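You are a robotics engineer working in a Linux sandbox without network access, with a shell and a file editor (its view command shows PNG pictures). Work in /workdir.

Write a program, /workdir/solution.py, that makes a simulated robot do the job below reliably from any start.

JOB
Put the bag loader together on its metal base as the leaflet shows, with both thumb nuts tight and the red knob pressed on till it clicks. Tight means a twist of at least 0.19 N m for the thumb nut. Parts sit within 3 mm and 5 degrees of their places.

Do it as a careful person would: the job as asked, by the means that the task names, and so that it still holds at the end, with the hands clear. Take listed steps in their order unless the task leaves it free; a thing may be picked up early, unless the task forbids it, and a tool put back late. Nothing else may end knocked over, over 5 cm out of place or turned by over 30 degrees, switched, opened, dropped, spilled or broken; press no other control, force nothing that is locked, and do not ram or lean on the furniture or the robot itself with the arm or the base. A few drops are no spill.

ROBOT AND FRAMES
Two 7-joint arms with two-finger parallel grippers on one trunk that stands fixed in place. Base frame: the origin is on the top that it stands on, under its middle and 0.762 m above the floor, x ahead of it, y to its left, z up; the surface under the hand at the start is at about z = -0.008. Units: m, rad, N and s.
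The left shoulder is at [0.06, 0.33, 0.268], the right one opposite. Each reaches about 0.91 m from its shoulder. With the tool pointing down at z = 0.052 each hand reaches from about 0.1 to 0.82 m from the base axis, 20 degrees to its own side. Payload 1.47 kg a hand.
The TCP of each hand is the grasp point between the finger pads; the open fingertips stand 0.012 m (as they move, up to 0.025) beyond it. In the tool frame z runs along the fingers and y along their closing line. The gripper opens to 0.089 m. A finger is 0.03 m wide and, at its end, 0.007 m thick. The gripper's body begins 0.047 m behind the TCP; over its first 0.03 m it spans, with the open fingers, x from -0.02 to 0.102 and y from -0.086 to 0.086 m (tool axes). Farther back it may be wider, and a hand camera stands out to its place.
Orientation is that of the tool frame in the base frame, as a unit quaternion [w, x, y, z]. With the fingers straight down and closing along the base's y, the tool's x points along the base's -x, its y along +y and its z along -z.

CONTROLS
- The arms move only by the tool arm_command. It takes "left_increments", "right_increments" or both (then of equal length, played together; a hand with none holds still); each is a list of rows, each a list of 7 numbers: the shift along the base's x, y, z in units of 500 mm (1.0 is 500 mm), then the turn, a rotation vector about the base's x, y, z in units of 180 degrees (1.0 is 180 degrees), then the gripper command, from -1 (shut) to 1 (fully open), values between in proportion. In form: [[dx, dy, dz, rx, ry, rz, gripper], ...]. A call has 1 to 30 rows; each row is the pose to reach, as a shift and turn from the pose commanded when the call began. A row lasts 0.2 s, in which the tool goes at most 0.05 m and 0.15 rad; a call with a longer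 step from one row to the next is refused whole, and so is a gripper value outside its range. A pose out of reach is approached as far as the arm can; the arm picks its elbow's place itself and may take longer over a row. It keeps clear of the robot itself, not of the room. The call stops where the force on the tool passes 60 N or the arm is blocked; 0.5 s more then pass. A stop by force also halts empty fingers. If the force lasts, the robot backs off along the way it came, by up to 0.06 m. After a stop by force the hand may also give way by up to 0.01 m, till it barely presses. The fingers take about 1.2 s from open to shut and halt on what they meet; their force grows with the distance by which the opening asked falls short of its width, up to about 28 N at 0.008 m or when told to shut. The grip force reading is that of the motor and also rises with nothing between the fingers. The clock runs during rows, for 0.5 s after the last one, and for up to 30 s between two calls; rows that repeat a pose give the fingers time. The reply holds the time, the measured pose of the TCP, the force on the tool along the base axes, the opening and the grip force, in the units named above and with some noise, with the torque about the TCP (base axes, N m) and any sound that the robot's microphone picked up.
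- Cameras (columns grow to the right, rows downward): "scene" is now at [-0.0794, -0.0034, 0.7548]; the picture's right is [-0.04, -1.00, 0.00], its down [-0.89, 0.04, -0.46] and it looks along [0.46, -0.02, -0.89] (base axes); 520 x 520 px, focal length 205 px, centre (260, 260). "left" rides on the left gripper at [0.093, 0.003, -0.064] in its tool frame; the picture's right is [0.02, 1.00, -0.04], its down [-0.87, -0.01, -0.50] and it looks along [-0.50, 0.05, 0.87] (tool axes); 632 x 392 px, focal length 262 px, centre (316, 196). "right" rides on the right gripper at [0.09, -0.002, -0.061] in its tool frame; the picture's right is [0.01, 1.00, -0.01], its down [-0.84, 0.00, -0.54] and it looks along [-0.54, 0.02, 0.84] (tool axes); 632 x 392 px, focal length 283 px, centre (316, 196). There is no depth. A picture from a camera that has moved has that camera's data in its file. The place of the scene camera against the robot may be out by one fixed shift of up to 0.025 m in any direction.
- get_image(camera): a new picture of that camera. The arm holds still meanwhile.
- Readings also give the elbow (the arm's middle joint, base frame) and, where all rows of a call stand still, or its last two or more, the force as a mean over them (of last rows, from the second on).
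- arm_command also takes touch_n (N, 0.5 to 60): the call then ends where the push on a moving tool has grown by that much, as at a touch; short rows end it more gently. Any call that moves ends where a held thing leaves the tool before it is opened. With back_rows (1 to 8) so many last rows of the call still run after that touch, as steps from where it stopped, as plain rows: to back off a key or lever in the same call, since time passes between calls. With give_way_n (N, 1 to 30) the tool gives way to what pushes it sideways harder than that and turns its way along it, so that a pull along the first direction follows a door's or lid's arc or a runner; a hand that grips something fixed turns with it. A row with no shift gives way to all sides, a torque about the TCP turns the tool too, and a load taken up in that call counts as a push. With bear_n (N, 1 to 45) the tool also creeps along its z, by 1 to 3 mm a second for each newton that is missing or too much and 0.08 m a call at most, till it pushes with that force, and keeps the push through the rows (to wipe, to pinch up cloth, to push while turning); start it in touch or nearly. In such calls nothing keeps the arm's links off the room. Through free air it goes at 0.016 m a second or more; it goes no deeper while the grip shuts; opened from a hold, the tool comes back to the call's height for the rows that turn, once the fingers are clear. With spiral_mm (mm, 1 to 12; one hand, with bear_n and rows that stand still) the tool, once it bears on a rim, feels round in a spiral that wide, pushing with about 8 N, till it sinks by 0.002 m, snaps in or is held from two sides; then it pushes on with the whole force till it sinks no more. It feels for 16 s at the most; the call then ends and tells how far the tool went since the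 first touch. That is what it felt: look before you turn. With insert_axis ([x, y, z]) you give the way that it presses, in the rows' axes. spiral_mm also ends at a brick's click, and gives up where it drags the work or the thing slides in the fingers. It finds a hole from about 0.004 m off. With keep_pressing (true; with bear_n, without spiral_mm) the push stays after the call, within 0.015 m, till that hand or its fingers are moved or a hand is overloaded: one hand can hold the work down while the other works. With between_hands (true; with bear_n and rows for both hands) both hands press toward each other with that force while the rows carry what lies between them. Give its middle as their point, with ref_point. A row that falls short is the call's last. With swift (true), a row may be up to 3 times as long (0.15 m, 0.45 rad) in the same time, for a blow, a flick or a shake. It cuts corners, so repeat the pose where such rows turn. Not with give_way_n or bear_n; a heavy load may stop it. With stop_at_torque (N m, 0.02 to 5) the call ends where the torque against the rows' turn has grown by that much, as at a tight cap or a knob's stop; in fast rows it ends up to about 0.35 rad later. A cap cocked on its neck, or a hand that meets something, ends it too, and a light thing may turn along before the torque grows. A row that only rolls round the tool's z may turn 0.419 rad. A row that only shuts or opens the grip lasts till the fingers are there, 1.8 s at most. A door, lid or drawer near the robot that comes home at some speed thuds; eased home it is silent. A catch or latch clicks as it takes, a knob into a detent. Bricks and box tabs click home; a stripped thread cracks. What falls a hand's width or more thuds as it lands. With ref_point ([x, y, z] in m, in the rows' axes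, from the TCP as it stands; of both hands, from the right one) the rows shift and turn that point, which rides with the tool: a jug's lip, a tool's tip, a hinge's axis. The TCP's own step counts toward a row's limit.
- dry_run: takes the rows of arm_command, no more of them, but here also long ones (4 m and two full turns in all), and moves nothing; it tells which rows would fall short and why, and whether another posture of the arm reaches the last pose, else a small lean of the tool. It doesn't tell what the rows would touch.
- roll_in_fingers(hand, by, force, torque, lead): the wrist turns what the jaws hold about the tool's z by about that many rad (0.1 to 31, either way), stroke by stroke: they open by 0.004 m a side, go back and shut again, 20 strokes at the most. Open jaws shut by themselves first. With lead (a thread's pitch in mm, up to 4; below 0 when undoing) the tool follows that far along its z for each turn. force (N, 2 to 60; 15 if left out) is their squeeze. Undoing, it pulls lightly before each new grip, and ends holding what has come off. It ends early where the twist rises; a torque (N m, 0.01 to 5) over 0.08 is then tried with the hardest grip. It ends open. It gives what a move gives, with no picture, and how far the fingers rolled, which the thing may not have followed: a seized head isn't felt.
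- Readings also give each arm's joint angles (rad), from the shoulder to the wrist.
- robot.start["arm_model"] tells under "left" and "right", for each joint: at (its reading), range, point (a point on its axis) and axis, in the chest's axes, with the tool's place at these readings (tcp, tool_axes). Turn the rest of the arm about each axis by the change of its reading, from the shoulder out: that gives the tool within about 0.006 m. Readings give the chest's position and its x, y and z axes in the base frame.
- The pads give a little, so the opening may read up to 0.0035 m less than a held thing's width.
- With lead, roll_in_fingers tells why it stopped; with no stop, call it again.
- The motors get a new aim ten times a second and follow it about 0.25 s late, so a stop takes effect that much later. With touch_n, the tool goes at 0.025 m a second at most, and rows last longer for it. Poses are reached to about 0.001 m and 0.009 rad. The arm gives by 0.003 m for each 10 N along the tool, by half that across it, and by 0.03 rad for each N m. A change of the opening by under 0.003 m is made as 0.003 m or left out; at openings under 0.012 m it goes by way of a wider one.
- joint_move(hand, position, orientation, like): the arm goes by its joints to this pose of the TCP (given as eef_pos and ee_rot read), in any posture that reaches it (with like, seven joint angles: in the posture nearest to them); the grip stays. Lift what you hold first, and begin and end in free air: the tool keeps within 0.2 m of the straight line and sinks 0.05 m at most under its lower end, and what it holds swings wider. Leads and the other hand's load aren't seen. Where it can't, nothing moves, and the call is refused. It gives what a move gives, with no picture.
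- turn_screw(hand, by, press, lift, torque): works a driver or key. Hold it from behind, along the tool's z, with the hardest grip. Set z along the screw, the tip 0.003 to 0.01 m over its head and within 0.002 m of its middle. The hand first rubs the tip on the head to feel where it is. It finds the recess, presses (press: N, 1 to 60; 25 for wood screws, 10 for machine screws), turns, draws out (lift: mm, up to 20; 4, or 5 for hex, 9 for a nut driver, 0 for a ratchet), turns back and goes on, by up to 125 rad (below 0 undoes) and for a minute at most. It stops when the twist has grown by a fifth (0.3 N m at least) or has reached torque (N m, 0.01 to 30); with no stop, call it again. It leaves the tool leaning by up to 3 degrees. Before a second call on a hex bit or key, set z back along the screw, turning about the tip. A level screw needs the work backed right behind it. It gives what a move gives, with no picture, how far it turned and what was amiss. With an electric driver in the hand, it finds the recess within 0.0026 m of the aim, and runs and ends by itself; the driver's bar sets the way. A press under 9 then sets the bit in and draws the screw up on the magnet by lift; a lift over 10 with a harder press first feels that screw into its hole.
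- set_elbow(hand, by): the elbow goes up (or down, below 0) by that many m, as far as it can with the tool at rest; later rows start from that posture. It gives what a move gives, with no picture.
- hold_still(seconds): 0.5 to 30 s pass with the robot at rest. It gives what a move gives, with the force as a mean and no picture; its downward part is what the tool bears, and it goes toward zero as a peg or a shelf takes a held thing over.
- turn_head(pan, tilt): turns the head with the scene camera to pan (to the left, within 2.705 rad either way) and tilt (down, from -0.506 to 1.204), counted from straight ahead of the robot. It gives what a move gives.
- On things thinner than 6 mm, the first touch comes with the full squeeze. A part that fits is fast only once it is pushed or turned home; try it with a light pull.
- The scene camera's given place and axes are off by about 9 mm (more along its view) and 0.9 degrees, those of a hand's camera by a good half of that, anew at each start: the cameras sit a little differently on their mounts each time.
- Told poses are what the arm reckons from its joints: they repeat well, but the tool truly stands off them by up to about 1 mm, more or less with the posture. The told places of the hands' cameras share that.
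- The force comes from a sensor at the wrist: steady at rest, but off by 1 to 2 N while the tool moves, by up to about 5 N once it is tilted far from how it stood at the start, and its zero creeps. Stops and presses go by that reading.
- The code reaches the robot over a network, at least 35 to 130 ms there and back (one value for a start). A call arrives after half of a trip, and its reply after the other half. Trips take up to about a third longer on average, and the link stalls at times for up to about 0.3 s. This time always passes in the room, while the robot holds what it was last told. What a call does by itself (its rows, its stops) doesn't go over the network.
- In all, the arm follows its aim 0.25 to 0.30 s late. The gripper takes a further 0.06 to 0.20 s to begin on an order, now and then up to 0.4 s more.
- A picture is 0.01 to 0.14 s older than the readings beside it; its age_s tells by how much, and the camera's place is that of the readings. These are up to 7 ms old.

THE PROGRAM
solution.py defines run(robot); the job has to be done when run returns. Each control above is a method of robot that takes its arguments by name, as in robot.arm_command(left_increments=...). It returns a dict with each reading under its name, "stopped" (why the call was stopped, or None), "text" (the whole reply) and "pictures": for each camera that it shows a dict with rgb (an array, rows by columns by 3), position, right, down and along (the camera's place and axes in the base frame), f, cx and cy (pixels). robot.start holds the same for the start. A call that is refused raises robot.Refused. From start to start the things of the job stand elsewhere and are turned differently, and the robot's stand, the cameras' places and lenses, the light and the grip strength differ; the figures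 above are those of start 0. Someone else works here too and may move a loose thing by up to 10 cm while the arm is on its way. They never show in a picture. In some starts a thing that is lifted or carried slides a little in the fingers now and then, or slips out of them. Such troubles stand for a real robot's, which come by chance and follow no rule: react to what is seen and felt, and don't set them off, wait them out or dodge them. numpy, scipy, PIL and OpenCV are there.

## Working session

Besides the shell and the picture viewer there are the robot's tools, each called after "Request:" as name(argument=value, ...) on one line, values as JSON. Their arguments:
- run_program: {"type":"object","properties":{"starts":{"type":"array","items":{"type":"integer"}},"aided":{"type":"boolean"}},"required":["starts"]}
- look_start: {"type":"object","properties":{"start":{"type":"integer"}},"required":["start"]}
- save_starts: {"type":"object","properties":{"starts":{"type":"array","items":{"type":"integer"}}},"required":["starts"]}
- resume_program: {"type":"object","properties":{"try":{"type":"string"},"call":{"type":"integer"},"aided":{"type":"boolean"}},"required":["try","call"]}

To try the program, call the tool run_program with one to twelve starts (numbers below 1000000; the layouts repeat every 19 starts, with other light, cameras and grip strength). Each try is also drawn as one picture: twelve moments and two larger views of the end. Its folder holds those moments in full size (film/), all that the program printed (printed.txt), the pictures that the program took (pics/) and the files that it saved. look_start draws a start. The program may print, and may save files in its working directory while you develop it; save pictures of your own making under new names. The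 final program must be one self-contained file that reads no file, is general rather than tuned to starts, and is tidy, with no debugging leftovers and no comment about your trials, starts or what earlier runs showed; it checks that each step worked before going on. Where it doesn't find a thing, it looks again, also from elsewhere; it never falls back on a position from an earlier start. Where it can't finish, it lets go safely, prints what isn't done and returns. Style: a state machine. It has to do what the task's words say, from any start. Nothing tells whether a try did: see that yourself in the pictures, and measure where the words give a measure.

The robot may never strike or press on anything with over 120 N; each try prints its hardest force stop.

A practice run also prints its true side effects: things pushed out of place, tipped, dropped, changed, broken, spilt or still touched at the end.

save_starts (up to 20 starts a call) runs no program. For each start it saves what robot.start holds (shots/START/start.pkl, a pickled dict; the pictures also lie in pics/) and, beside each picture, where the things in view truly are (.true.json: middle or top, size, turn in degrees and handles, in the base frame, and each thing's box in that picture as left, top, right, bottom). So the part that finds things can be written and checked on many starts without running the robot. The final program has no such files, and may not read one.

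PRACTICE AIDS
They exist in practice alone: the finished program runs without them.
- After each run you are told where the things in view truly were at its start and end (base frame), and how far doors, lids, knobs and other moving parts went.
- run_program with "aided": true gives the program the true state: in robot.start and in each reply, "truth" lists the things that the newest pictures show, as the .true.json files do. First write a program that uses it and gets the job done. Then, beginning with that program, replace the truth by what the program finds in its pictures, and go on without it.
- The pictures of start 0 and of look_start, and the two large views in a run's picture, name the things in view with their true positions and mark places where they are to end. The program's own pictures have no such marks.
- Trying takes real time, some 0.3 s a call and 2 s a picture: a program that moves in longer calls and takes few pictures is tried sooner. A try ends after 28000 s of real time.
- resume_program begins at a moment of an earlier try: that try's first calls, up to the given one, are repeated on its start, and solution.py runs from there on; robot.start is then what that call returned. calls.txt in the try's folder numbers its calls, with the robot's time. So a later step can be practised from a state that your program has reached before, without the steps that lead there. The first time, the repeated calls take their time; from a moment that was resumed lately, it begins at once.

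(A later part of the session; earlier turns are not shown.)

```bash
cd /workdir && cat src/c_fit.py src/d_find.py
```

```text
# ---------------------------------------------------------------- pictures

class Camera:
    """A hand's camera: its told place on the tool, and the measured error of that place."""

    def __init__(self):
        self.mounts = []
        self.mount = np.eye(4)
        self.error = np.zeros(6)

    def note_mount(self, mount):
        self.mounts.append(mount)
        stack = np.array(self.mounts)
        self.mount = frame(Rotation.from_matrix(stack[:, :3, :3]).mean().as_matrix(),
                           np.median(stack[:, :3, 3], axis=0))


class View:
    """A picture, with where its camera and the tool stood."""

    HUES = {"red": (2, 20), "yellow": (48, 18), "blue": (220, 24)}

    def __init__(self, picture, camera=None, opening=FULL_OPENING):
        self.rgb = cv2.GaussianBlur(np.asarray(picture["rgb"], np.float32), (0, 0), 0.6)
        self.focal = picture["f"]
        self.centre = np.array([picture["cx"], picture["cy"]]) - 0.5
        axes = np.array([picture["right"], picture["down"], picture["along"]]).T
        self.told = frame(Rotation.from_matrix(axes).as_matrix(), picture["position"])
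        self.camera = camera
        self.opening = opening
        self.paints = {}

    @property
    def pose(self):
        return self.told @ nudge(self.camera.error) if self.camera else self.told

    @property
    def tool(self):
        return self.told @ inverse(self.camera.mount)

    def fingers(self):
        """The hand's own fingers as a list of (shape, pose)."""
        return [(finger_cover(round(self.opening / MM)), self.tool)] if self.camera else []

    def pixels(self, points):
        """Pixels of points given in the camera's frame."""
        return points[..., :2] / np.maximum(points[..., 2:], 1e-3) * self.focal + self.centre

    def within(self, pixels, border=3):
        rows, columns = self.rgb.shape[:2]
        return ((pixels > border) & (pixels < (columns - 1 - border, rows - 1 - border))).all(axis=-1)

    def paint(self, colour):
        """For each pixel, from 0 to 1, how surely it has this saturated colour."""
        if colour not in self.paints:
            few = self.rgb[::4, ::4].reshape(-1, 3) + 1
            grey = few[(few.min(axis=1) > 0.7 * few.max(axis=1)) & (few.min(axis=1) > 40)]
            cast = unit(grey.sum(axis=0) + 1) * 3 ** 0.5
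            hue, saturation, value = cv2.split(cv2.cvtColor(self.rgb / np.float32(cast), cv2.COLOR_RGB2HSV))
            middle, width = self.HUES[colour]
            off = abs((hue - middle + 180) % 360 - 180)
            self.paints[colour] = (((width - off) / 5).clip(0, 1) * ((saturation - 0.3) / 0.15).clip(0, 1)
                                   * ((saturation * value - 10) / 15).clip(0, 1))
        return self.paints[colour]


def sample(image, pixels, method=cv2.INTER_LINEAR):
    return cv2.remap(image, pixels.astype(np.float32), None, method, borderMode=cv2.BORDER_REPLICATE)


# ---------------------------------------------------------------- fitting shapes to edges

SIDES, HOLES, CREASES = 6, 6, 7


def visible_edges(view, shape, to_camera, cover=()):
    """The shape's edge points that the view shows, with their pixels, outward normals and groups.

    The outline is grouped by the side that it faces; the rims of holes and the creases are groups too.
    """
    eye = inverse(to_camera)[:3, 3]
    sight = unit(eye - shape.points)
    first, second = (sight * shape.first).sum(axis=1), (sight * shape.second).sum(axis=1)
    outline = (first > 0) != (second > 0)
    hole = (shape.first == shape.second).all(axis=1)
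    crease = shape.sharp & (np.minimum(first, second) > 0.15) & (hole | (shape.bevel == 0))
    chosen = np.flatnonzero(outline | crease)
    chosen = chosen[view.within(view.pixels(apply(to_camera, shape.points[chosen])))]
    chosen = chosen[~shape.hides(eye, (shape.points + 2 * MM * hole[:, None] * shape.first)[chosen])]
    for other, pose in cover:
        to_other = inverse(pose) @ view.pose @ to_camera
        chosen = chosen[~other.hides(apply(to_other, eye), apply(to_other, shape.points[chosen]))]
    corner = (shape.first + shape.second)[chosen]
    outward = unit(np.cross(shape.tangents[chosen], sight[chosen]))
    outward *= np.where((outward * corner).sum(axis=1) < 0, -1, 1)[:, None]
    square = abs((shape.first * shape.second).sum(axis=1))[chosen, None] < 0.01
    points = shape.points[chosen] + shape.bevel * square * (outward - corner)
    pixels, ahead, aside = (view.pixels(apply(to_camera, points + 0.1 * MM * step))
                            for step in (0, shape.tangents[chosen], outward))
    normals = unit(ahead - pixels)[:, ::-1] * (1, -1)
    normals *= np.where((normals * (aside - pixels)).sum(axis=1) < 0, -1, 1)[:, None]
    sides = np.round(np.arctan2(*normals.T) * SIDES / (2 * np.pi)).astype(int) % SIDES
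    return points, pixels, normals, np.select([outline[chosen], hole[chosen]], [sides, HOLES], CREASES)


def nearest_edges(view, colour, pixels, normals, outline, reach):
    """For each edge point, the offset (px) of the best picture edge along its normal, and its weight."""
    steps = np.arange(-round(2 * reach) - 4, round(2 * reach) + 5) / 2
    line = pixels[:, None] + normals[:, None] * steps[:, None]
    along = normals[:, None, ::-1] * (1, -1)
    profile = sum(sample(view.rgb, line + k * along, cv2.INTER_CUBIC) for k in (-1.5, -0.5, 0.5, 1.5)) / 4
    slope = norm(profile[:, 4:-2] - profile[:, 2:-4])
    before, peak, after = slope[:, :-2], slope[:, 1:-1], slope[:, 2:]
    faint = 1.5 + profile[:, 4:-4].mean(axis=2) / 30
    steps = steps[4:-4]
    if colour in View.HUES:
        paint = sample(view.paint(colour), line)
        apt = 0.1 + 0.9 * (1.5 * (paint[:, :-8] - paint[:, 8:])).clip(0, 1)
    else:
        brighter = (profile[:, 2:-6] - profile[:, 6:-2]).sum(axis=2) > 0
        apt = np.where(brighter == (colour == "white"), 1.0, 0.5)
    apt = np.where(outline[:, None], apt, 1.0)
    merit = ((peak > before) & (peak >= after)) * apt * peak / (peak + 3 * faint)
    merit *= np.exp(-(steps / reach) ** 2)
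    best = np.arange(len(pixels)), merit.argmax(axis=1)
    before, peak, after = before[best], peak[best], after[best]
    offsets = steps[best[1]] + 0.25 * ((after - before) / np.maximum(2 * peak - before - after, 1e-6)).clip(-2, 2)
    weights = (merit[best] > 0) * peak ** 2 / (peak ** 2 + faint[best] ** 2)
    return offsets, weights * np.minimum(1, 0.3 + 1.4 * apt[best])


def support(evidence):
    """How well the tracks' edge points lie on picture edges, from 0 to 1. A short side counts like a long one."""
    total, weight = 0.2, 1.0
    for agreement, groups in evidence:
        shares = ([1] * SIDES + [2, 0.5]) / (np.bincount(groups, minlength=CREASES + 1) + 3)
        total, weight = total + agreement @ shares[groups], weight + shares[groups].sum()
    return total / weight


def fit_edges(tracks, spread, reach, start=None):
    """Finds the unknowns with which the shapes' edges meet the pictures' edges, from up to reach px off.

    A track is (view, shape, place, cover): place(unknowns) takes the shape into the camera's frame,
    and cover lists what may hide it. spread is how far from zero each unknown is expected.
    Gives the unknowns and each track's evidence: how well each edge point agrees, and its group.
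    """
    spread = np.asarray(spread, float)
    unknowns = np.zeros(len(spread)) if start is None else np.array(start, float)
    probes = 1e-6 * np.eye(len(spread))
    involved = [[k for k, probe in enumerate(probes) if (place(unknowns + probe) != place(unknowns)).any()]
                for _, _, place, _ in tracks]
    for reach in [*np.geomspace(reach, 1.5, 2 + int(2.5 * np.log(reach / 1.5))), 1.5]:
        blocks, groups = [], []
        for (view, shape, place, cover), columns in zip(tracks, involved):
            points, pixels, normals, group = visible_edges(view, shape, place(unknowns), cover)
            block = np.zeros((len(points), len(spread) + 2))
            if len(points):
                block[:, -2], block[:, -1] = nearest_edges(view, shape.colour, pixels, normals, group < SIDES, reach)
            for k in columns:
                moved = view.pixels(apply(place(unknowns + probes[k]), points))
                block[:, k] = ((moved - pixels) * normals).sum(axis=1) * 1e6
            blocks.append(block)
            groups.append(group)
        stack = np.vstack(blocks)
        jacobian, offsets, weights = stack[:, :-2], stack[:, -2], stack[:, -1]
        step = np.zeros(len(spread))
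        for slack in max(0.3, 0.2 * reach) * np.array([2.5, 1.5, 1, 1, 1]):
            trust = weights / (slack ** 2 + (jacobian @ step - offsets) ** 2) / 6
            step = np.linalg.solve((jacobian.T * trust) @ jacobian + np.diag(spread ** -2),
                                   jacobian.T @ (trust * offsets) - unknowns / spread ** 2)
        unknowns = unknowns + step
    agreements = [block[:, -1] * np.exp(-(block[:, :-2] @ step - block[:, -2]) ** 2) for block in blocks]
    return unknowns, list(zip(agreements, groups))


def fit_pose(views, shape, pose, spread, error, cover=(), axes=np.eye(4)):
    """Refines a pose that may be off by error (m). Gives the pose and its mean support in the views.

    spread is how far it is expected to shift along (mm) and to turn about (degrees) each of the axes.
    """
    pivot = frame(axes[:3, :3], pose[:3, 3])
    rest = inverse(pivot) @ pose
    tracks = [(view, shape, lambda six, start=inverse(view.pose) @ pivot: start @ nudge(six) @ rest,
               [*cover, *view.fingers()]) for view in views]
    reach = max(2, *(error * view.focal / norm(view.pose[:3, 3] - pose[:3, 3]) for view in views))
    six, evidence = fit_edges(tracks, np.multiply(spread, [MM] * 3 + [DEG] * 3), reach)
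    return pivot @ nudge(six) @ rest, support(evidence)


# ---------------------------------------------------------------- finding things

def spot(view, shape, centre, radius, cover=(), cell=2 * MM, count=4, stance=np.eye(4)):
    """Searches the level plane round centre for the shape's outline and colour.

    Gives the best matches as (score, pose).
    """
    ticks = np.arange(-radius, radius, cell)
    ground = np.stack(np.broadcast_arrays(ticks[None], ticks[:, None], 0.0), axis=-1) + centre
    pixels = view.pixels(apply(inverse(view.pose), ground))
    coarse = ground[1::3, 1::3]
    hidden = np.zeros(coarse.shape[:2], bool)
    for other, pose in [*cover, *view.fingers()]:
        eye, points = (apply(inverse(pose), p) for p in (view.pose[:3, 3], coarse.reshape(-1, 3)))
        hidden |= other.hides(eye, points).reshape(hidden.shape)
    hidden = cv2.resize(hidden.astype(np.float32), ground.shape[:2]) > 0.1
    shown = view.within(pixels) & ~hidden
    if shown.sum() < 100:
        return []
    top = sample(view.rgb, pixels)
    dx, dy = (cv2.Sobel(np.log(top + 25), -1, *order) / 8 for order in ((1, 0), (0, 1)))
    strength = (dx ** 2 + dy ** 2).sum(axis=2) + 0.05 ** 2
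    dark = np.percentile(top[shown].mean(axis=1), 30)
    if shape.colour == "white":
        paint = (top.min(axis=2) / dark - 1.1).clip(0, 0.6) / 0.6
    elif shape.colour == "black":
        paint = (1.1 - top.max(axis=2) / dark).clip(0, 0.4) / 0.4
    else:
        paint = sample(view.paint(shape.colour), pixels)
    layers = [(dx ** 2 - dy ** 2).sum(axis=2) / strength, 2 * (dx * dy).sum(axis=2) / strength, paint]
    layers = [cv2.GaussianBlur(np.float32(layer * shown), (0, 0), 0.7) for layer in layers]

    corners = apply(stance, np.vstack(shape.pieces))[:, :2] / cell
    sides = ConvexHull(corners).equations
    size = int(norm(corners).max()) + 6
    patch = np.stack(np.meshgrid(*[np.arange(-size, size + 1)] * 2), axis=-1)
    is_round = np.ptp(sides[:, 2]) < 0.5
    span = np.pi if (-corners @ sides[:, :2].T + sides[:, 2]).max() < 0.5 else 2 * np.pi
    yaws = [0.0] if is_round else np.arange(0, span, 2.5 / size)
    scores = []
    for yaw in yaws:
        normals = sides[:, :2] @ turn(z=yaw)[:2, :2].T
        gaps = patch @ normals.T + sides[:, 2]
        gap, (nx, ny) = gaps.max(axis=2), np.moveaxis(normals[gaps.argmax(axis=2)], 2, 0)
        edge, inside, around = (1 - abs(gap)).clip(0), gap < 0, (gap > 1) & (gap < 5)
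        kernels = [(nx ** 2 - ny ** 2) * edge / edge.sum(), 2 * nx * ny * edge / edge.sum(),
                   inside / inside.sum() - around / around.sum()]
        scores.append(sum(cv2.filter2D(layer, -1, kernel, borderType=cv2.BORDER_CONSTANT)
                          for layer, kernel in zip(layers, kernels)) / 2)
    score, best_yaw = np.max(scores, axis=0), np.argmax(scores, axis=0)
    matches = []
    for _ in range(count):
        peak = np.unravel_index(score.argmax(), score.shape)
        matches.append((score[peak], frame(pos=ground[peak]) @ turn(z=yaws[best_yaw[peak]]) @ stance))
        score[shape.distance(apply(inverse(matches[-1][1]), ground.reshape(-1, 3))).reshape(score.shape) < 7 * MM] = 0
    return matches


# ---------------------------------------------------------------- calibrating a hand's camera

def finger_outlines():
    """The straight edges of each fully open finger, as the hand's camera sees them (tool frame)."""
    half = FULL_OPENING / MM / 2
    edges = [((-15, half, -20), (-15, half, 8), (-1, 0, 0), (0, -1, 0)),
             ((-12, half, 11.3), (11, half, 11.3), (0, 0, 1), (0, -1, 0)),
             ((16, half + 2, 9.9), (16, half + 5.5, 9.9), (0, 0, 1), (1, 0, 0)),
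             ((16, half + 6.5, -3), (16, half + 6.5, 8), (0, 1, 0), (1, 0, 0))]
    return [Shape([], [np.array(edge) * (1, side, 1) * [[MM], [MM], [1], [1]] for edge in edges],
                  "black", spacing=0.5 * MM) for side in (1, -1)]


def find_fingers(blend):
    """The shift of the camera that brings the fingers' outlines onto the dark fingers in the picture."""
    to_camera = inverse(blend.camera.mount)
    edges = [visible_edges(blend, shape, to_camera) for shape in finger_outlines()]
    points, normals = (np.vstack([edge[k] for edge in edges])[::4] for k in (0, 2))
    across, along = np.arange(-18, 18.1, 1.5), np.arange(-30, 30.1, 2)
    shifts = box(across, across, along) * MM
    pixels = blend.pixels(apply(to_camera, points) - shifts[:, None])
    level = np.log(blend.rgb.mean(axis=2) + 10)
    contrast = (sample(level, pixels + 3 * normals) - sample(level, pixels - 3 * normals)).clip(-0.5, 0.5)
    return shifts[(contrast * blend.within(pixels)).sum(axis=1).argmax()]


def calibrate(views, kit, near):
    """Measures a camera's error, the base's pose and the kit's scale from views all round the base.

    Gives the base's pose, the kit, and the lesser of the base's and the fingers' support.
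    """
    camera, base = views[0].camera, kit.shapes["base"]
    blend = copy.copy(views[0])
    blend.rgb = np.mean([view.rgb for view in views], axis=0)
    camera.error = np.r_[find_fingers(blend), 0, 0, 0]
    # Unknowns: camera error, base shift and turn, two scales, finger spread, then each view's arm error.
    spread = np.r_[[0.01] * 10, 0.06, 0.1, 0.2 * MM, ([0.4 * MM] * 3 + [0.0012] * 3) * len(views)]
    fingers = [(blend, shape, lambda u, side=side: inverse(camera.mount @ nudge(u[:6])) @ shift(y=side * u[12]), [])
               for shape, side in zip(finger_outlines(), (1, -1))]

    def attempt(guess, start, reach):
        def pose(u):
            return nudged(guess, np.r_[u[6:9], 0, 0, u[9]])

        def place(u, k):
            eye = views[k].told @ nudge(u[:6]) @ nudge(u[13 + 6 * k:19 + 6 * k])
            return inverse(eye) @ pose(u) @ np.diag([1 + u[10], 1 + u[10], 1 + u[11], 1])

        tracks = [(view, base, functools.partial(place, k=k), view.fingers()) for k, view in enumerate(views)]
        unknowns, evidence = fit_edges(tracks + fingers, spread, reach, start)
        return support(evidence[:-2]), support(evidence[-2:]), pose(unknowns), unknowns

    start = np.r_[camera.error, np.zeros(len(spread) - 6)]
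    guesses = [spot(views[0], base, near + rise * UP, 0.14, cell=3 * MM, count=1)[0][1] for rise in (-0.01, 0, 0.01)]
    _, _, rough, start = max((attempt(guess, start, 14) for guess in guesses), key=lambda a: a[0])
    start[6:10] = 0
    results = []
    for half_turn, stretch in itertools.product((0, np.pi), (-0.1, 0, 0.1)):
        start[11] = stretch
        results.append(attempt(rough @ turn(z=half_turn), start, 5))
    on_base, on_fingers, pose, unknowns = max(results, key=lambda a: a[0])
    camera.error = unknowns[:6]
    return pose, Kit(kit.across * (1 + unknowns[10]), kit.height * (1 + unknowns[11])), min(on_base, on_fingers)
```

```bash
cd /workdir && cat src/e_hand.py src/f_scene.py
```

```text
# ---------------------------------------------------------------- moving a hand

POINT_DOWN = turn(y=np.pi)


class Trouble(Exception):
    """A step went wrong in a way that a new attempt may mend."""


def tool_pose(position, heading, lean=(0, 0, 0)):
    """The tool pointing down, with its camera looking toward heading, then leaned by a rotation vector."""
    return frame(pos=position) @ turn(*lean) @ turn(z=heading) @ POINT_DOWN


def heading_and_lean(pose):
    axis = np.cross(-UP, pose[:3, 2])
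    lean = unit(axis) * np.arctan2(norm(axis), -pose[2, 2])
    return yaw_of(turn(*-lean) @ pose @ POINT_DOWN), lean


def raised(pose, height):
    """The pose moved straight up to at least this height."""
    return shift(z=max(0.0, height - pose[2, 3])) @ pose


class Hand:
    """One arm with its gripper and camera. Both hands share the latest readings."""

    def __init__(self, robot, name, readings):
        self.robot, self.name, self.readings = robot, name, readings
        self.side = 1 if name == "left" else -1
        self.shoulder = np.array(robot.start["arm_model"][name]["point"][0])[:2]
        self.camera = Camera()
        self.aim = self.pose
        self.command = 1.0

    @property
    def pose(self):
        w, x, y, z = self.readings[self.name + "_ee_rot"]
        return frame(Rotation.from_quat([x, y, z, w]).as_matrix(), self.readings[self.name + "_eef_pos"])

    @property
    def opening(self):
        return self.readings[self.name + "_gripper_width"]

    @property
    def force(self):
        return np.array(self.readings[self.name + "_wrist_force"])

    def call(self, control, **arguments):
        reply = getattr(self.robot, control)(**arguments)
        self.readings.update(reply)
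        self.aim = self.pose
        return reply

    def look(self):
        view = View(self.robot.get_image(camera=self.name)["pictures"][self.name], self.camera, self.opening)
        self.camera.note_mount(inverse(self.pose) @ view.told)
        return view

    def bearing(self, pose):
        """The direction from the shoulder to the pose."""
        return np.arctan2(*(pose[:2, 3] - self.shoulder)[::-1])

    def wrist_turn(self, pose):
        """About where the wrist's last joint stands in this pose; its ends are near half a turn."""
        return wrap(heading_and_lean(pose)[0] - self.bearing(pose) - np.pi)

    def strain(self, pose):
        """How awkward the pose is for this arm: the wrist near its stop, too near, too far, or leaning."""
        reach = norm(apply(pose, (0, 0, -0.25))[:2] - self.shoulder)
        wrist = abs(self.wrist_turn(pose))
        return ((wrist / 2.5) ** 8 + 0.1 * wrist + 3 * abs(reach - 0.36) + 40 * max(0, 0.22 - reach, reach - 0.6)
                + (np.pi - tilt_of(pose)) ** 2)

    def path(self, goals, stride, swing):
        """Poses in short steps through the goals; a wide turn goes the way that the wrist allows."""
        here, poses = self.aim, []
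        wrist = self.side * self.readings[self.name + "_joint angles"][6]
        for goal in goals:
            (heading, lean), (new_heading, new_lean) = heading_and_lean(here), heading_and_lean(goal)
            change, way = wrap(new_heading - heading), goal[:3, 3] - here[:3, 3]
            wrist += change - wrap(self.bearing(goal) - self.bearing(here))
            if abs(change) > 0.5 or norm(way[:2]) > 0.06:
                change, wrist = change + wrap(wrist) - wrist, wrap(wrist)
            count = int(max(norm(way) / stride, (abs(change) + norm(new_lean - lean)) / swing)) + 1
            poses += [tool_pose(here[:3, 3] + t * way, heading + t * change, lean + t * (new_lean - lean))
                      for t in np.arange(1, count + 1) / count]
            here = goal
        return poses

    def rows(self, poses):
        here = self.aim
        rows = [np.r_[(pose[:3, 3] - here[:3, 3]) / 0.5, rotvec(pose @ inverse(here)) / np.pi, self.command]
                for pose in poses]
        return {self.name + "_increments": np.round(rows, 7).tolist()}

    def reaches(self, *goals):
        try:
            return "fall short" not in self.robot.dry_run(**self.rows(self.path(goals, 1.0, 1.0)))["text"]
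        except self.robot.Refused:
            return False

    def is_at(self, pose):
        error = inverse(pose) @ self.pose
        return norm(error[:3, 3]) < 4 * MM and norm(rotvec(error)) < 2 * DEG

    def play(self, poses, **options):
        """Plays the poses as the rows of one call, and keeps track of the pose then commanded."""
        reply = self.call("arm_command", **self.rows(poses), **options)
        if not reply["stopped"] and (self.is_at(poses[-1]) or norm(self.force) > 5):
            self.aim = poses[-1]
        return reply

    def go(self, *goals, stride=0.035):
        """Goes through the goals by a way that should be free."""
        poses = self.path(goals, stride, 0.135)
        for first in range(0, len(poses), 22):
            batch = poses[first:first + 22]
            reply = self.play(batch + batch[-1:])
            if not reply["stopped"] and self.aim is not batch[-1]:
                reply = self.play(self.path(batch[-1:], 0.01, 0.1)[:8])
            if not self.is_at(batch[-1]) or "held thing" in (reply["stopped"] or ""):
                raise Trouble(reply["stopped"] or f"the {self.name} hand did not get through")

    def feel(self, goal, force, stride=3 * MM):
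        """Goes slowly and straight toward the goal till it meets this force. Gives the distance left."""
        poses = self.path([goal], max(stride, norm((goal - self.aim)[:3, 3]) / 28), 0.1)
        way = unit((goal - self.aim)[:3, 3])
        stopped = self.play(poses + poses[-1:], touch_n=force)["stopped"] or ""
        left = (goal - self.pose)[:3, 3] @ way
        if "row's line" in stopped:
            self.aim = shift(*-left * way) @ goal
        if "held thing" in stopped:
            raise Trouble(stopped)
        return left

    def grip(self, opening):
        self.command = float(np.clip(2 * opening / FULL_OPENING - 1, -1, 1))
        return self.play([self.aim] * 2)

    def park(self):
        position = np.r_[self.shoulder + (0.22, self.side * 0.14), 0.26]
        goal = tool_pose(position, self.side * 150 * DEG)
        if not self.is_at(goal):
            self.go(raised(self.aim, 0.16), goal)


# ---------------------------------------------------------------- what stands where

# close: the hand that has measured the pose from nearby, or None.
Sighting = collections.namedtuple("Sighting", "kind pose support close", defaults=[None])

# How far a fit may shift (mm) and turn (degrees) a thing that lies level, lies anyhow, is held, or stood still.
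LEVEL = (10, 10, 0.3, 0.1, 0.1, 15)
ANYHOW = (10, 10, 8, 12, 12, 15)
HELD = (1, 0.3, 0.7, 0.3, 0.7, 0.3)
STILL = (0.7, 0.7, 0.3, 0.06, 0.06, 0.3)
SLID = (8, 0.3, 6, 0.3, 12, 0.3)
SEATED = (2, 2, 0.7, 0.5, 0.5, 8)
NESTED = (0.4, 0.4, 0.02, 0.01, 0.01, 0.3)
FAINT_FIT, GOOD_FIT, SURE_FIT = 0.4, 0.5, 0.7


class Scene:
    """The things of the job as one hand reckons them; the two arms differ by up to a millimetre."""

    def __init__(self):
        self.kit = Kit()
        self.board = np.eye(4)
        self.base_on_board = np.eye(4)
        self.loose = []
        self.done = []

    @property
    def base(self):
        return self.board @ self.base_on_board

    def height(self, over_board):
        return (self.board @ self.kit.at(0, 0, over_board - 30))[2, 3]

    def assembly(self):
        parts = [(self.kit.shapes[step.kind], self.base @ pose) for step, pose in zip(STEPS, self.done)]
        return [(self.kit.shapes["base"], self.base), *parts]

    def ground(self):
        return [(self.kit.board, self.board)]

    def leaflet(self):
        return [(self.kit.leaflet_zone, self.board)]

    def parts(self, but=None):
        return [(self.kit.shapes[seen.kind], seen.pose) for seen in self.loose
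                if seen is not but and seen.support > GOOD_FIT]

    def distinct(self, sightings):
        """The sightings, best first, without those that overlap a better one."""
        kept, shapes = [], self.kit.shapes
        for seen in sorted(sightings, key=lambda seen: -seen.support):
            if clearance(shapes[seen.kind], seen.pose, [(shapes[old.kind], old.pose) for old in kept]) > -1.5 * MM \
                    and all(norm(seen.pose[:2, 3] - old.pose[:2, 3]) > 12 * MM for old in kept):
                kept.append(seen)
        return kept

    def sightings(self, views, kind, centre, radius, thorough):
        """The loose parts of this kind round centre; if thorough, also toppled ones and those on other things."""
        shape, assembly = self.kit.shapes[kind], self.assembly()
        eye, found = views[-1].pose[:3, 3], []

        def fit(guess, spread, error, doubt):
            pose, quality = fit_pose(views, shape, guess, spread, error, assembly)
            sunk = any(other.distance(apply(inverse(place) @ pose, shape.points)).min() < -3 * MM
                       or other is shape and norm((place - pose)[:3, 3]) < 8 * MM
                       for other, place in assembly + self.ground())
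            return Sighting(kind, pose, quality - doubt - 0.3 * sunk)

        def best(fits):
            return max(fits, key=lambda seen: seen.support)

        for fall in [(0, 0), *KINDS[kind].falls * thorough]:
            stance, doubt = turn(*np.multiply(fall, DEG)), 0.04 * any(fall)
            levels = [self.height(rest) - shape.extent(stance)[0] for rest in KINDS[kind].rests]
            matches = spot(views[-1], shape, np.r_[centre[:2], levels[0]], radius, assembly + self.leaflet(),
                           count=3, stance=stance)
            for score, match in matches:
                known = [seen for seen in found if seen.support > SURE_FIT]
                if score < 0.2 or any(norm(seen.pose[:2, 3] - match[:2, 3]) < 20 * MM for seen in known):
                    continue
                ray = (eye - match[:3, 3]) / (eye[2] - levels[0])
                seen = best(fit(shift(*ray * (level - levels[0])) @ match, LEVEL, 15 * MM, doubt) for level in levels)
                if len(views) > 1:
                    seen = best([seen, fit(seen.pose, ANYHOW, 8 * MM, doubt + 0.07)])
                if thorough and seen.support < SURE_FIT:
                    seen = best([seen, *(fit(shift(*ray * rise * MM) @ match, ANYHOW, 15 * MM, doubt + 0.1)
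                                         for rise in (5, 20, 35, 50))])
                found.append(seen)
        return self.distinct(seen for seen in found if seen.support > FAINT_FIT)

    def update(self, views, centre, radius, wanted):
        """Adds what the views show of the parts that are still to be fitted."""
        for kind in dict.fromkeys(step.kind for step in STEPS[len(self.done):]):
            self.loose += self.sightings(views, kind, centre, radius, kind == wanted)
        self.loose = self.distinct(self.loose)
```

```bash
cd /workdir && sed -n 1,250p src/g_job.py
```

```text
# ---------------------------------------------------------------- choosing a hold

# tool: the TCP's pose in the part's frame; width: the part's, between the jaws; opening: the jaws', on the way in.
Hold = collections.namedtuple("Hold", "cost tool width opening")


def holds(kit, seen):
    """All ways to take the part as it lies, whether or not there is room for them."""
    kind, shape = KINDS[seen.kind], kit.shapes[seen.kind]
    up = seen.pose[2, :3]
    upright = up[2] > np.cos(32 * DEG)
    if kind.symmetry <= 2:
        closings = np.vstack([np.eye(3), -np.eye(3)])
    elif abs(up[2]) > np.cos(32 * DEG):
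        closings = ring(1, 0, sides=kind.symmetry)
    else:
        closings = unit(np.cross([UP, -UP], up))
    overlap = shape.extent(seen.pose)[1] - seen.pose[2, 3] + kind.bite * kit.mm[2]
    grips = sorted({side * along for along in kind.grips for side in (1, -1)})
    for closing in closings:
        width = np.ptp(shape.pieces[0] @ closing)
        if width > 70 * MM or abs(closing @ up) > 0.72:
            continue
        inward = -UP if upright else unit(closing * (closing @ up) - up)
        axes = np.c_[np.cross(closing, inward), closing, inward]
        for along, lean, rise, slack in itertools.product(grips, (0, 18, -18, 35, -35), (0, 1.2, 3, 6), (12, 7)):
            if overlap - rise * MM < 1.6 * MM:
                continue
            tool = (frame(axes, (along * axes[:, 0] + rise * up) * MM) @ turn(y=lean * DEG)
                    @ shift(z=kind.bite * kit.mm[2] - pad_end(width)))
            skew = np.pi - tilt_of(tool)
            best_rise = 6 if abs(closing[2]) > 0.5 else 0
            cost = (kind.grips.index(abs(along)) + abs(rise - best_rise) / 3 + (12 - slack) / 4
                    + 4 * skew + 4 * (skew > 5 * DEG))
            yield Hold(cost, tool, width, width + slack * MM)


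def gripper_at(tool, opening, width=None):
    """The gripper as (shape, pose), with its fingers as deep as they come in closing on that width."""
    return gripper_shape(round(opening / MM)), tool @ shift(z=pad_end(opening if width is None else width))


# ---------------------------------------------------------------- the job

# Places from which a hand surveys: mm to its own side of the board's middle, mm toward the leaflet, facing.
STATIONS = [(130, 80, 180), (150, 0, 90), (60, 20, 0), (220, 40, 230), (40, -20, 150)]
HOVER = 0.075
NUT_TORQUES = (0.28,) * 7 + (0.24, 0.21)
PRESS_LIMIT = 52
MOST_TROUBLES = 10
MOST_SURVEYS = 20


class Job:
    """The state machine. Each state is a method that gives the next one; a Trouble leads to recover.

    find_base -> calibrate_hand -> survey -> choose -> inspect -> choose -> pick -> carry -> insert -> release
    -> check -> (screw or press -> check) -> choose ... -> finish; a part that is held askew goes to set_down.
    """

    def __init__(self, robot):
        self.robot = robot
        readings = dict(robot.start)
        self.hands = [Hand(robot, name, readings) for name in ("left", "right")]
        self.hand = self.hands[0]
        self.scene = Scene()
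        self.boards = {}
        self.part = self.hold = self.held = self.seat = None
        self.views = []
        self.fastened = False
        self.tries = collections.Counter()

    def run(self):
        state = self.find_base
        while state:
            try:
                state = state()
            except (Trouble, self.robot.Refused) as trouble:
                print("Trouble:", trouble)
                self.tries["troubles"] += 1
                state = self.recover if self.tries["troubles"] < MOST_TROUBLES else self.finish

    # ------------------------------------------------------------ helpers

    @property
    def step(self):
        return STEPS[len(self.scene.done)]

    @property
    def kind(self):
        return KINDS[self.step.kind]

    @property
    def shape(self):
        return self.scene.kit.shapes[self.step.kind]

    def use(self, hand):
        for other in self.hands:
            if other is not hand:
                other.park()
        self.hand = hand
        self.scene.board = self.boards.get(hand, self.scene.board)

    def route(self, goal):
        """Up, across and down: high enough for gripper and load to clear the work and the leaflet."""
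        def bodies(tool):
            load = [] if self.held is None else [(self.shape, tool @ self.held)]
            return [gripper_at(tool, FULL_OPENING, 20 * MM), *load]

        start = self.hand.aim
        top = max(shape.extent(pose)[1] for shape, pose in self.scene.assembly() + self.scene.parts()) + 12 * MM
        top += max(tool[2, 3] - shape.extent(pose)[0] for tool in (start, goal) for shape, pose in bodies(tool))
        top += 0.02 * (self.held is None)
        for height in top + np.array([0, 0.04, 0.08, 0.14]):
            way = [raised(start, height), raised(goal, height)]
            across = [tool for tool in self.hand.path(way, 0.1, 0.4) if tool[2, 3] > height - MM]
            if all(clearance(*body, self.scene.leaflet()) > 5 * MM for tool in across for body in bodies(tool)):
                break
        return [*way, goal]

    def travel(self, goal):
        self.hand.go(*self.route(goal), stride=0.035 if self.held is None else 0.025)

    def withdraw(self):
        """Lets go, if the fingers hold anything, and lifts the hand clear."""
        hand = self.hand
        if hand.command < -0.99 and hand.opening > 2 * MM:
            hand.grip(hand.opening + 8 * MM)
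        self.held = None
        back = hand.aim @ shift(z=-0.02)
        hand.go(back, self.route(back)[1], stride=0.015)

    def look_twice(self, hover):
        """Two views of what lies under this pose, from the side and from the pose itself, with open fingers."""
        hand, views = self.hand, []
        hand.command = 1.0
        hover = self.route(hover)[1]
        sign = 1 if hand.wrist_turn(hover) > 0 else -1
        asides = [hover @ turn(z=sign * angle * DEG) for angle in (60, -60, 30, -30)]
        asides += [hover @ shift(0, y, -0.02) for y in (0.05, -0.05)]
        aside = next((pose for pose in asides if hand.reaches(*self.route(pose)[:2], hover)), shift(z=0.05) @ hover)
        for pose in (self.route(aside)[1], hover):
            self.travel(pose)
            views.append(hand.look())
        return views

    def seats(self):
        """The part's seat on the base, in each turn that is as good."""
        seat = self.scene.kit.seat(self.step)
        if self.step.kind == "knob":
            seat[:2, 3] = self.scene.done[-1][:2, 3]
        return [seat @ turn(z=2 * np.pi * k / self.kind.symmetry) for k in range(self.kind.symmetry)]

    def has_room(self, seat, held, width):
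        """Whether a part held like this can go into the seat, with the hand upright and room to let go."""
        tool = shift(z=3 * MM) @ self.scene.base @ seat @ inverse(held)
        return (tilt_of(held) > 170 * DEG
                and clearance(*gripper_at(tool, width + 8 * MM, width), self.scene.assembly()) > MM)

    def measure_load(self, error):
        """Sees how the part sits in the fingers. Gives the view, or None if the part sits askew."""
        if abs(self.hand.opening - self.hold.width) > 4 * MM:
            raise Trouble(f"the {self.kind.name} has left the fingers")
        view, cover = self.hand.look(), self.scene.assembly()
        pose, quality = fit_pose([view], self.shape, view.tool @ self.held, HELD, error, cover, view.tool)
        slid, better = fit_pose([view], self.shape, pose, SLID, 12 * MM, cover, view.tool)
        if better > quality + 0.06:
            pose, quality = slid, better
        self.held = inverse(view.tool) @ pose
        return view if quality > FAINT_FIT and tilt_of(self.held) > 170 * DEG else None

    # ------------------------------------------------------------ states: finding things

    def find_base(self):
        """Parks the arms and finds the metal base roughly with the head's camera."""
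        for hand in self.hands:
            hand.park()
        attempt = self.tries["troubles"]
        if attempt:
            self.hand.call("turn_head", pan=(0, 0.3, -0.3)[attempt % 3], tilt=1.1)
        view = View(self.robot.get_image(camera="scene")["pictures"]["scene"])
        matches = spot(view, self.scene.kit.shapes["base"], np.array([0.35, 0, 0.03]), 0.45, cell=4 * MM)
        self.scene.board = matches[attempt // 3][1]
        return self.calibrate_hand

    def calibrate_hand(self):
        """Measures one hand's camera against the base, and the base's height by a light touch."""
        scene = self.scene
        hand = next(hand for hand in self.hands if hand not in self.boards)
        self.use(hand)
        hand.command = 1.0
        near, views = scene.board[:3, 3], []
        for heading, height in ((180, 0.2), (260, 0.1), (180, 0.1), (100, 0.1), (10, 0.1)):
            heading = hand.side * (heading - 15 * self.tries["troubles"]) * DEG
            goal = tool_pose(near + height * UP, heading) @ shift(x=-0.01)
            if hand.reaches(goal):
                hand.go(goal)
                views.append(hand.look())
        if len(views) < 3:
            raise Trouble(f"the {hand.name} hand cannot look round the base")
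        base, kit, quality = calibrate(views, scene.kit, near)
        if quality < GOOD_FIT:
            raise Trouble(f"the {hand.name} camera does not show the base")
        hand.grip(0)
        top = frame(hand.aim[:3, :3], apply(base, (17 * kit.mm[0], 0, fingertips(0))))
        hand.go(shift(z=0.06) @ top, shift(z=0.015) @ top, stride=0.01)
        rise = hand.feel(shift(z=-8 * MM) @ top, 3, 1.5 * MM) - 8 * MM + hand.force[2] * 0.1 * MM
        print("TOUCH %.2f base %.1f" % (rise / MM, (base[2, 3] + rise) / MM), hand.force[2])
        hand.go(shift(z=0.09) @ top)
        if abs(rise) > 6 * MM:
            raise Trouble("the base is not felt where it is seen")
        hand.camera.error[:3] += rise * views[-1].told[2, :3]
        scene.kit = kit
        scene.board = self.boards[hand] = shift(z=rise) @ base
        return self.survey

    def survey(self):
        """Looks over the board and the table round it, each time from another place."""
        scene, hand = self.scene, self.hand
        self.tries["surveys"] += 1
        if self.tries["surveys"] > MOST_SURVEYS:
            return self.finish
        hand = min(self.boards, key=lambda other: (self.tries[other], other is not hand))
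        aside, back, facing = STATIONS[self.tries[hand] % len(STATIONS)]
        self.tries[hand] += 1
        self.use(hand)
        hand.command = 1.0
        over = apply(scene.board, np.array([-20 - hand.side * aside, back, 220]) * MM)
        goal = tool_pose(over, yaw_of(scene.board) + (90 + hand.side * facing) * DEG)
        if hand.reaches(*self.route(goal)):
            self.travel(goal)
            wanted = self.step.kind if self.part else None
            scene.update([hand.look()], apply(goal, (-0.08, 0, 0)), 0.33, wanted)
        return self.choose if len(self.boards) == len(self.hands) else self.calibrate_hand

    def choose(self):
        """Chooses the part for this step, and the hand and hold for which there is room."""
        scene = self.scene
        candidates = [seen for seen in scene.loose if seen.kind == self.step.kind]
        if not candidates:
            return self.survey
        part = self.part = max(candidates, key=lambda seen: (
            bool(seen.close), seen.support + 0.2 * (norm((seen.pose - scene.base)[:2, 3]) < 0.1)))
        others = [*scene.parts(but=part), *scene.assembly(), *scene.leaflet()]

        seats = self.seats()

        def cost(hand, hold):
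```

```bash
cd /workdir && sed -n 250,490p src/g_job.py
```

```text
        def cost(hand, hold):
            tool = part.pose @ hold.tool
            placing = min(hand.strain(scene.base @ seat @ hold.tool) for seat in seats) if len(seats) <= 2 else 0
            change = 0.5 * norm(rotvec(inverse(hand.aim) @ tool)) if hand is part.close else 2 * bool(part.close)
            return hold.cost + hand.strain(tool) + 0.5 * placing + 0.3 * (hand is not self.hand) + change

        options = sorted(itertools.product(self.hands, holds(scene.kit, part)), key=lambda option: cost(*option))
        demands = [(True, 5 * MM), (True, MM), (False, 5 * MM), (False, MM)] + [(False, -1)] * (not part.close)
        refused = []
        for (direct, margin), (hand, hold) in itertools.product(demands, options):
            tool = part.pose @ hold.tool
            body = gripper_at(tool, hold.opening, hold.width)
            if (any(hand is other and norm(rotvec(inverse(pose) @ tool)) < 5 * DEG for other, pose in refused)
                    or direct and not any(self.has_room(seat, inverse(hold.tool), hold.width) for seat in seats)
                    or part.close and clearance(*body, scene.ground()) < -0.2 * MM
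                    or clearance(*body, others) < margin):
                continue
            self.use(hand)
            if hand.reaches(*self.route(tool @ shift(z=-HOVER)), tool):
                self.hold = hold
                return self.pick if part.close is hand else self.inspect
            refused.append((hand, tool))
        scene.loose = [seen for seen in scene.loose if seen is not part]
        raise Trouble(f"no hand can get at the {self.kind.name}")

    def inspect(self):
        """Measures the part and its neighbours from nearby."""
        scene, expected = self.scene, self.part.pose[:3, 3]

        def is_near(seen):
            return norm(seen.pose[:2, 3] - expected[:2]) < 0.04

        self.views = self.look_twice(self.part.pose @ self.hold.tool @ shift(z=-HOVER))
        scene.loose = [seen for seen in scene.loose if not is_near(seen)]
        scene.update(self.views, expected, 0.14, self.step.kind)
        scene.loose = [seen._replace(close=self.hand if is_near(seen) else None) for seen in scene.loose
                       if seen.support > GOOD_FIT or not is_near(seen)]
        self.tries["inspections"] += 1
        if self.tries["inspections"] % 5 == 0:
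            raise Trouble(f"the {self.kind.name} is hard to make out")
        return self.choose

    # ------------------------------------------------------------ states: handling a part

    def pick(self):
        """Takes the part, after a last look that it is still there."""
        hand, scene, hold = self.hand, self.scene, self.hold
        rest = [seen._replace(close=None) for seen in scene.loose if seen is not self.part]
        scene.loose = [*rest, self.part._replace(close=None)]
        tool = self.part.pose @ hold.tool
        hand.grip(hold.opening)
        self.travel(tool @ shift(z=-HOVER))
        if hand.feel(tool @ shift(z=-0.03), 8) > 3 * MM:
            raise Trouble(f"the hand met something above the {self.kind.name}")
        view = hand.look()
        if fit_pose([view], self.shape, self.part.pose, STILL, 2 * MM, scene.assembly())[1] < FAINT_FIT:
            raise Trouble(f"the {self.kind.name} has moved")
        pose, _ = fit_pose([*self.views, view], self.shape, self.part.pose, STILL, 1 * MM, scene.assembly())
        if hand.feel(pose @ hold.tool, 8) > 3 * MM:
            raise Trouble(f"the fingers met something on the way to the {self.kind.name}")
        hand.grip(0)
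        if abs(hand.opening - hold.width) > 4 * MM:
            raise Trouble(f"the fingers missed the {self.kind.name}")
        self.held = inverse(hold.tool)
        self.held[[0, 2], 3] = (inverse(hand.pose) @ pose)[[0, 2], 3]
        scene.loose = rest
        hand.go(shift(z=0.015) @ hand.aim, stride=6 * MM)
        return self.carry

    def carry(self):
        """Brings the part over its seat, if it can be put in the way it is held."""
        hand, held = self.hand, self.held
        tools = [(self.scene.base @ seat @ inverse(held), seat) for seat in self.seats()]
        for tool, seat in sorted(tools, key=lambda option: hand.strain(option[0])):
            if self.has_room(seat, held, hand.opening) and hand.reaches(*self.route(tool)):
                self.seat = seat
                self.travel(self.route(tool)[1])
                return self.insert
        return self.set_down

    def set_down(self):
        """Lays the part on a free patch of the board, as upright as the hand can lean, to take it anew."""
        hand, scene, held = self.hand, self.scene, self.held
        skew = np.pi - tilt_of(held)
        lean = min(skew, np.clip(skew - 18 * DEG, 38 * DEG, 58 * DEG))
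        others = [*scene.parts(), *scene.assembly(), *scene.leaflet()]
        options = []
        for x, y, yaw in itertools.product((-230, -190, -150, 190, 215), (-60, -10, 40, 90), range(0, 360, 30)):
            pose = scene.board @ scene.kit.at(x, y, 0) @ turn(z=yaw * DEG)
            pose = nudged(pose, np.r_[0, 0, 0, (lean - skew) * unit(heading_and_lean(pose @ inverse(held))[1])])
            bodies = [(self.shape, pose), gripper_at(pose @ inverse(held), hand.opening)]
            down = shift(z=scene.height(0) - min(shape.extent(place)[0] for shape, place in bodies))
            tool = down @ pose @ inverse(held)
            cost = hand.strain(tool) + 3 * norm((tool - hand.aim)[:2, 3]) + abs(x) / 100
            options.append((cost, tool, [(shape, down @ place) for shape, place in bodies]))
        options.sort(key=lambda option: option[0])
        for margin, (_, tool, bodies) in itertools.product((0.035, 0.01), options):
            if all(clearance(*body, others) > margin for body in bodies) and hand.reaches(*self.route(tool)):
                self.travel(shift(z=0.03) @ tool)
                hand.feel(shift(z=-4 * MM) @ tool, 4)
                self.withdraw()
                scene.loose.append(Sighting(self.step.kind, frame(pos=(tool @ held)[:3, 3]), SURE_FIT))
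                return self.choose
        raise Trouble(f"there is no free place for the {self.kind.name}")

    def insert(self):
        """Lines the part up by sight and lowers it by feel."""
        hand, scene = self.hand, self.scene
        hover = shift(z=self.kind.entry * scene.kit.mm[2] + 4 * MM)
        if not self.measure_load(4 * MM):
            return self.set_down
        goal = hover @ scene.base @ self.seat @ inverse(self.held)
        hand.go(raised(goal, hand.aim[2, 3]))
        if hand.feel(goal, 6) < 2 * MM:
            view = self.measure_load(2 * MM)
            if not view:
                return self.set_down
            base, _ = fit_pose([view], scene.kit.shapes["base"], scene.base, STILL, 1.5 * MM,
                               [*scene.assembly()[1:], (self.shape, view.tool @ self.held)])
            goal = base @ self.seat @ inverse(self.held)
            hand.feel(hover @ goal, 6)
            for force in (5, 8):
                short = hand.feel(shift(z=-4 * MM) @ goal, force, 2 * MM) - 4 * MM
                print("left %.1f" % (short / MM))
                if short < self.kind.proud * scene.kit.mm[2] + 2.7 * MM:
                    return self.release
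        hand.go(self.route(hand.aim)[0], stride=6 * MM)
        self.tries["insertions"] += 1
        return self.insert if self.tries["insertions"] % 3 else self.set_down

    def release(self):
        self.withdraw()
        return self.check

    def check(self):
        """Sees whether the part sits in its place, and goes on to fasten it, or to the next step."""
        scene, kind = self.scene, self.kind
        proud = 0 if self.fastened else kind.proud * scene.kit.mm[2]
        expected = shift(z=proud) @ scene.base @ self.seat
        views = self.look_twice(tool_pose(expected[:3, 3] + 0.085 * UP, heading_and_lean(self.hand.aim)[0]))
        cover = scene.assembly()
        pose, quality = fit_pose(views, self.shape, expected, SEATED, 3 * MM, cover)
        askew, better = fit_pose(views, self.shape, pose, ANYHOW, 6 * MM, cover)
        if better > quality + 0.06:
            pose, quality = askew, better
        base, _ = fit_pose(views, scene.kit.shapes["base"], scene.base, NESTED, 2 * MM, [*cover[1:], (self.shape, pose)])
        scene.base_on_board = inverse(scene.board) @ base
        error = inverse(shift(z=proud) @ base @ self.seat) @ pose
        print("check", (error[:3, 3] / MM).round(1), (rotvec(error) / DEG).round(1), round(quality, 2))
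        if quality < FAINT_FIT or norm(error[:2, 3]) > 2.2 * MM or abs(error[2, 3]) > 1.5 * MM + proud / 2 \
                or tilt_of(error) > (6 if kind.proud else 2.5) * DEG:
            scene.loose.append(Sighting(self.step.kind, pose, SURE_FIT))
            raise Trouble(f"the {kind.name} does not sit in its place")
        if kind.proud and not self.fastened:
            return self.screw if self.step.kind == "nut" else self.press
        scene.done.append(self.seat @ shift(*error[:2, 3]))
        self.fastened = False
        self.tries.clear()
        return self.choose if len(scene.done) < len(STEPS) else self.finish

    def screw(self):
        """Runs the nut down its stud and tightens it."""
        hand, scene = self.hand, self.scene
        width = np.ptp(self.shape.pieces[0][:, 1])
        middle = (scene.base @ self.seat)[:3, 3]
        tool = tool_pose(middle + pad_end(width) * UP, heading_and_lean(hand.aim)[0])
        hand.grip(width + 12 * MM)
        self.travel(shift(z=0.04) @ tool)
        if hand.feel(shift(z=3 * MM) @ tool, 8) > 3 * MM:
            raise Trouble("the fingers met something on the way to the thumb nut")
        for torque in NUT_TORQUES:
            reply = hand.call("roll_in_fingers", hand=hand.name, by=8.0, lead=1.0, torque=torque)
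            hand.command = 2 * (width + 12 * MM) / FULL_OPENING - 1
            self.fastened = "torque asked" in reply["text"]
            if self.fastened:
                self.withdraw()
                return self.check
            hand.go(tool)
        raise Trouble("the thumb nut does not come tight")

    def press(self):
        """Presses the knob down with the shut fingertips, harder step by step, till it clicks."""
        hand = self.hand
        top = self.scene.base @ self.seat
        tool = tool_pose(np.r_[top[:2, 3], self.shape.extent(top)[1] + fingertips(0)], heading_and_lean(hand.aim)[0])
        hand.grip(0)
        self.travel(shift(z=0.025) @ tool)
        rest = hand.force
        if abs(hand.feel(shift(z=-5 * MM) @ tool, 3, 2 * MM) - 7 * MM) > 5 * MM:
            raise Trouble("the knob is not felt where it is seen")
        aims = [hand.aim]
        while not self.fastened and norm(hand.force - rest) < PRESS_LIMIT and len(aims) < 18:
            # The arm bends aside under load, which would drag the pusher along its slide.
            drift = (hand.pose - tool)[:2, 3] - 0.25 * MM * (hand.force - rest)[:2]
            aims.append(shift(*-drift.clip(-2 * MM, 2 * MM), -2 * MM) @ aims[-1])
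            reply = hand.play([aims[-1]] * 2)
            self.fastened = any(sound in reply["text"] for sound in ("snap", "click"))
            if reply["stopped"]:
                break
        hand.play([*aims[::-1], shift(z=5 * MM) @ aims[0]])
        self.withdraw()
        if not self.fastened:
            raise Trouble("the knob does not click")
        return self.check

    # ------------------------------------------------------------ states: troubles and the end

    def recover(self):
        """Gets clear after a trouble, and takes the step up again from what is in the fingers."""
        if len(self.boards) < len(self.hands):
            return self.calibrate_hand if self.boards else self.find_base
        if self.held is not None and self.hand.opening > 3 * MM:
            self.hand.go(self.route(self.hand.aim)[0], stride=0.01)
            return self.carry if self.measure_load(4 * MM) and self.tries["troubles"] % 2 else self.set_down
        dropped = self.held is not None
        self.withdraw()
        return self.survey if dropped else self.choose

    def finish(self):
        """Lets go safely, takes the hands clear and tells what is not done."""
        try:
            if self.held is not None:
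                self.hand.feel(shift(z=-0.15) @ self.hand.aim, 5)
                self.withdraw()
            self.hand.park()
        except (Trouble, self.robot.Refused) as trouble:
            print("The hand could not be parked:", trouble)
        missing = [KINDS[step.kind].name for step in STEPS[len(self.scene.done):]]
        print("Not done: " + ", ".join(missing) if missing else "The bag loader is put together.")


def run(robot):
    Job(robot).run()
```

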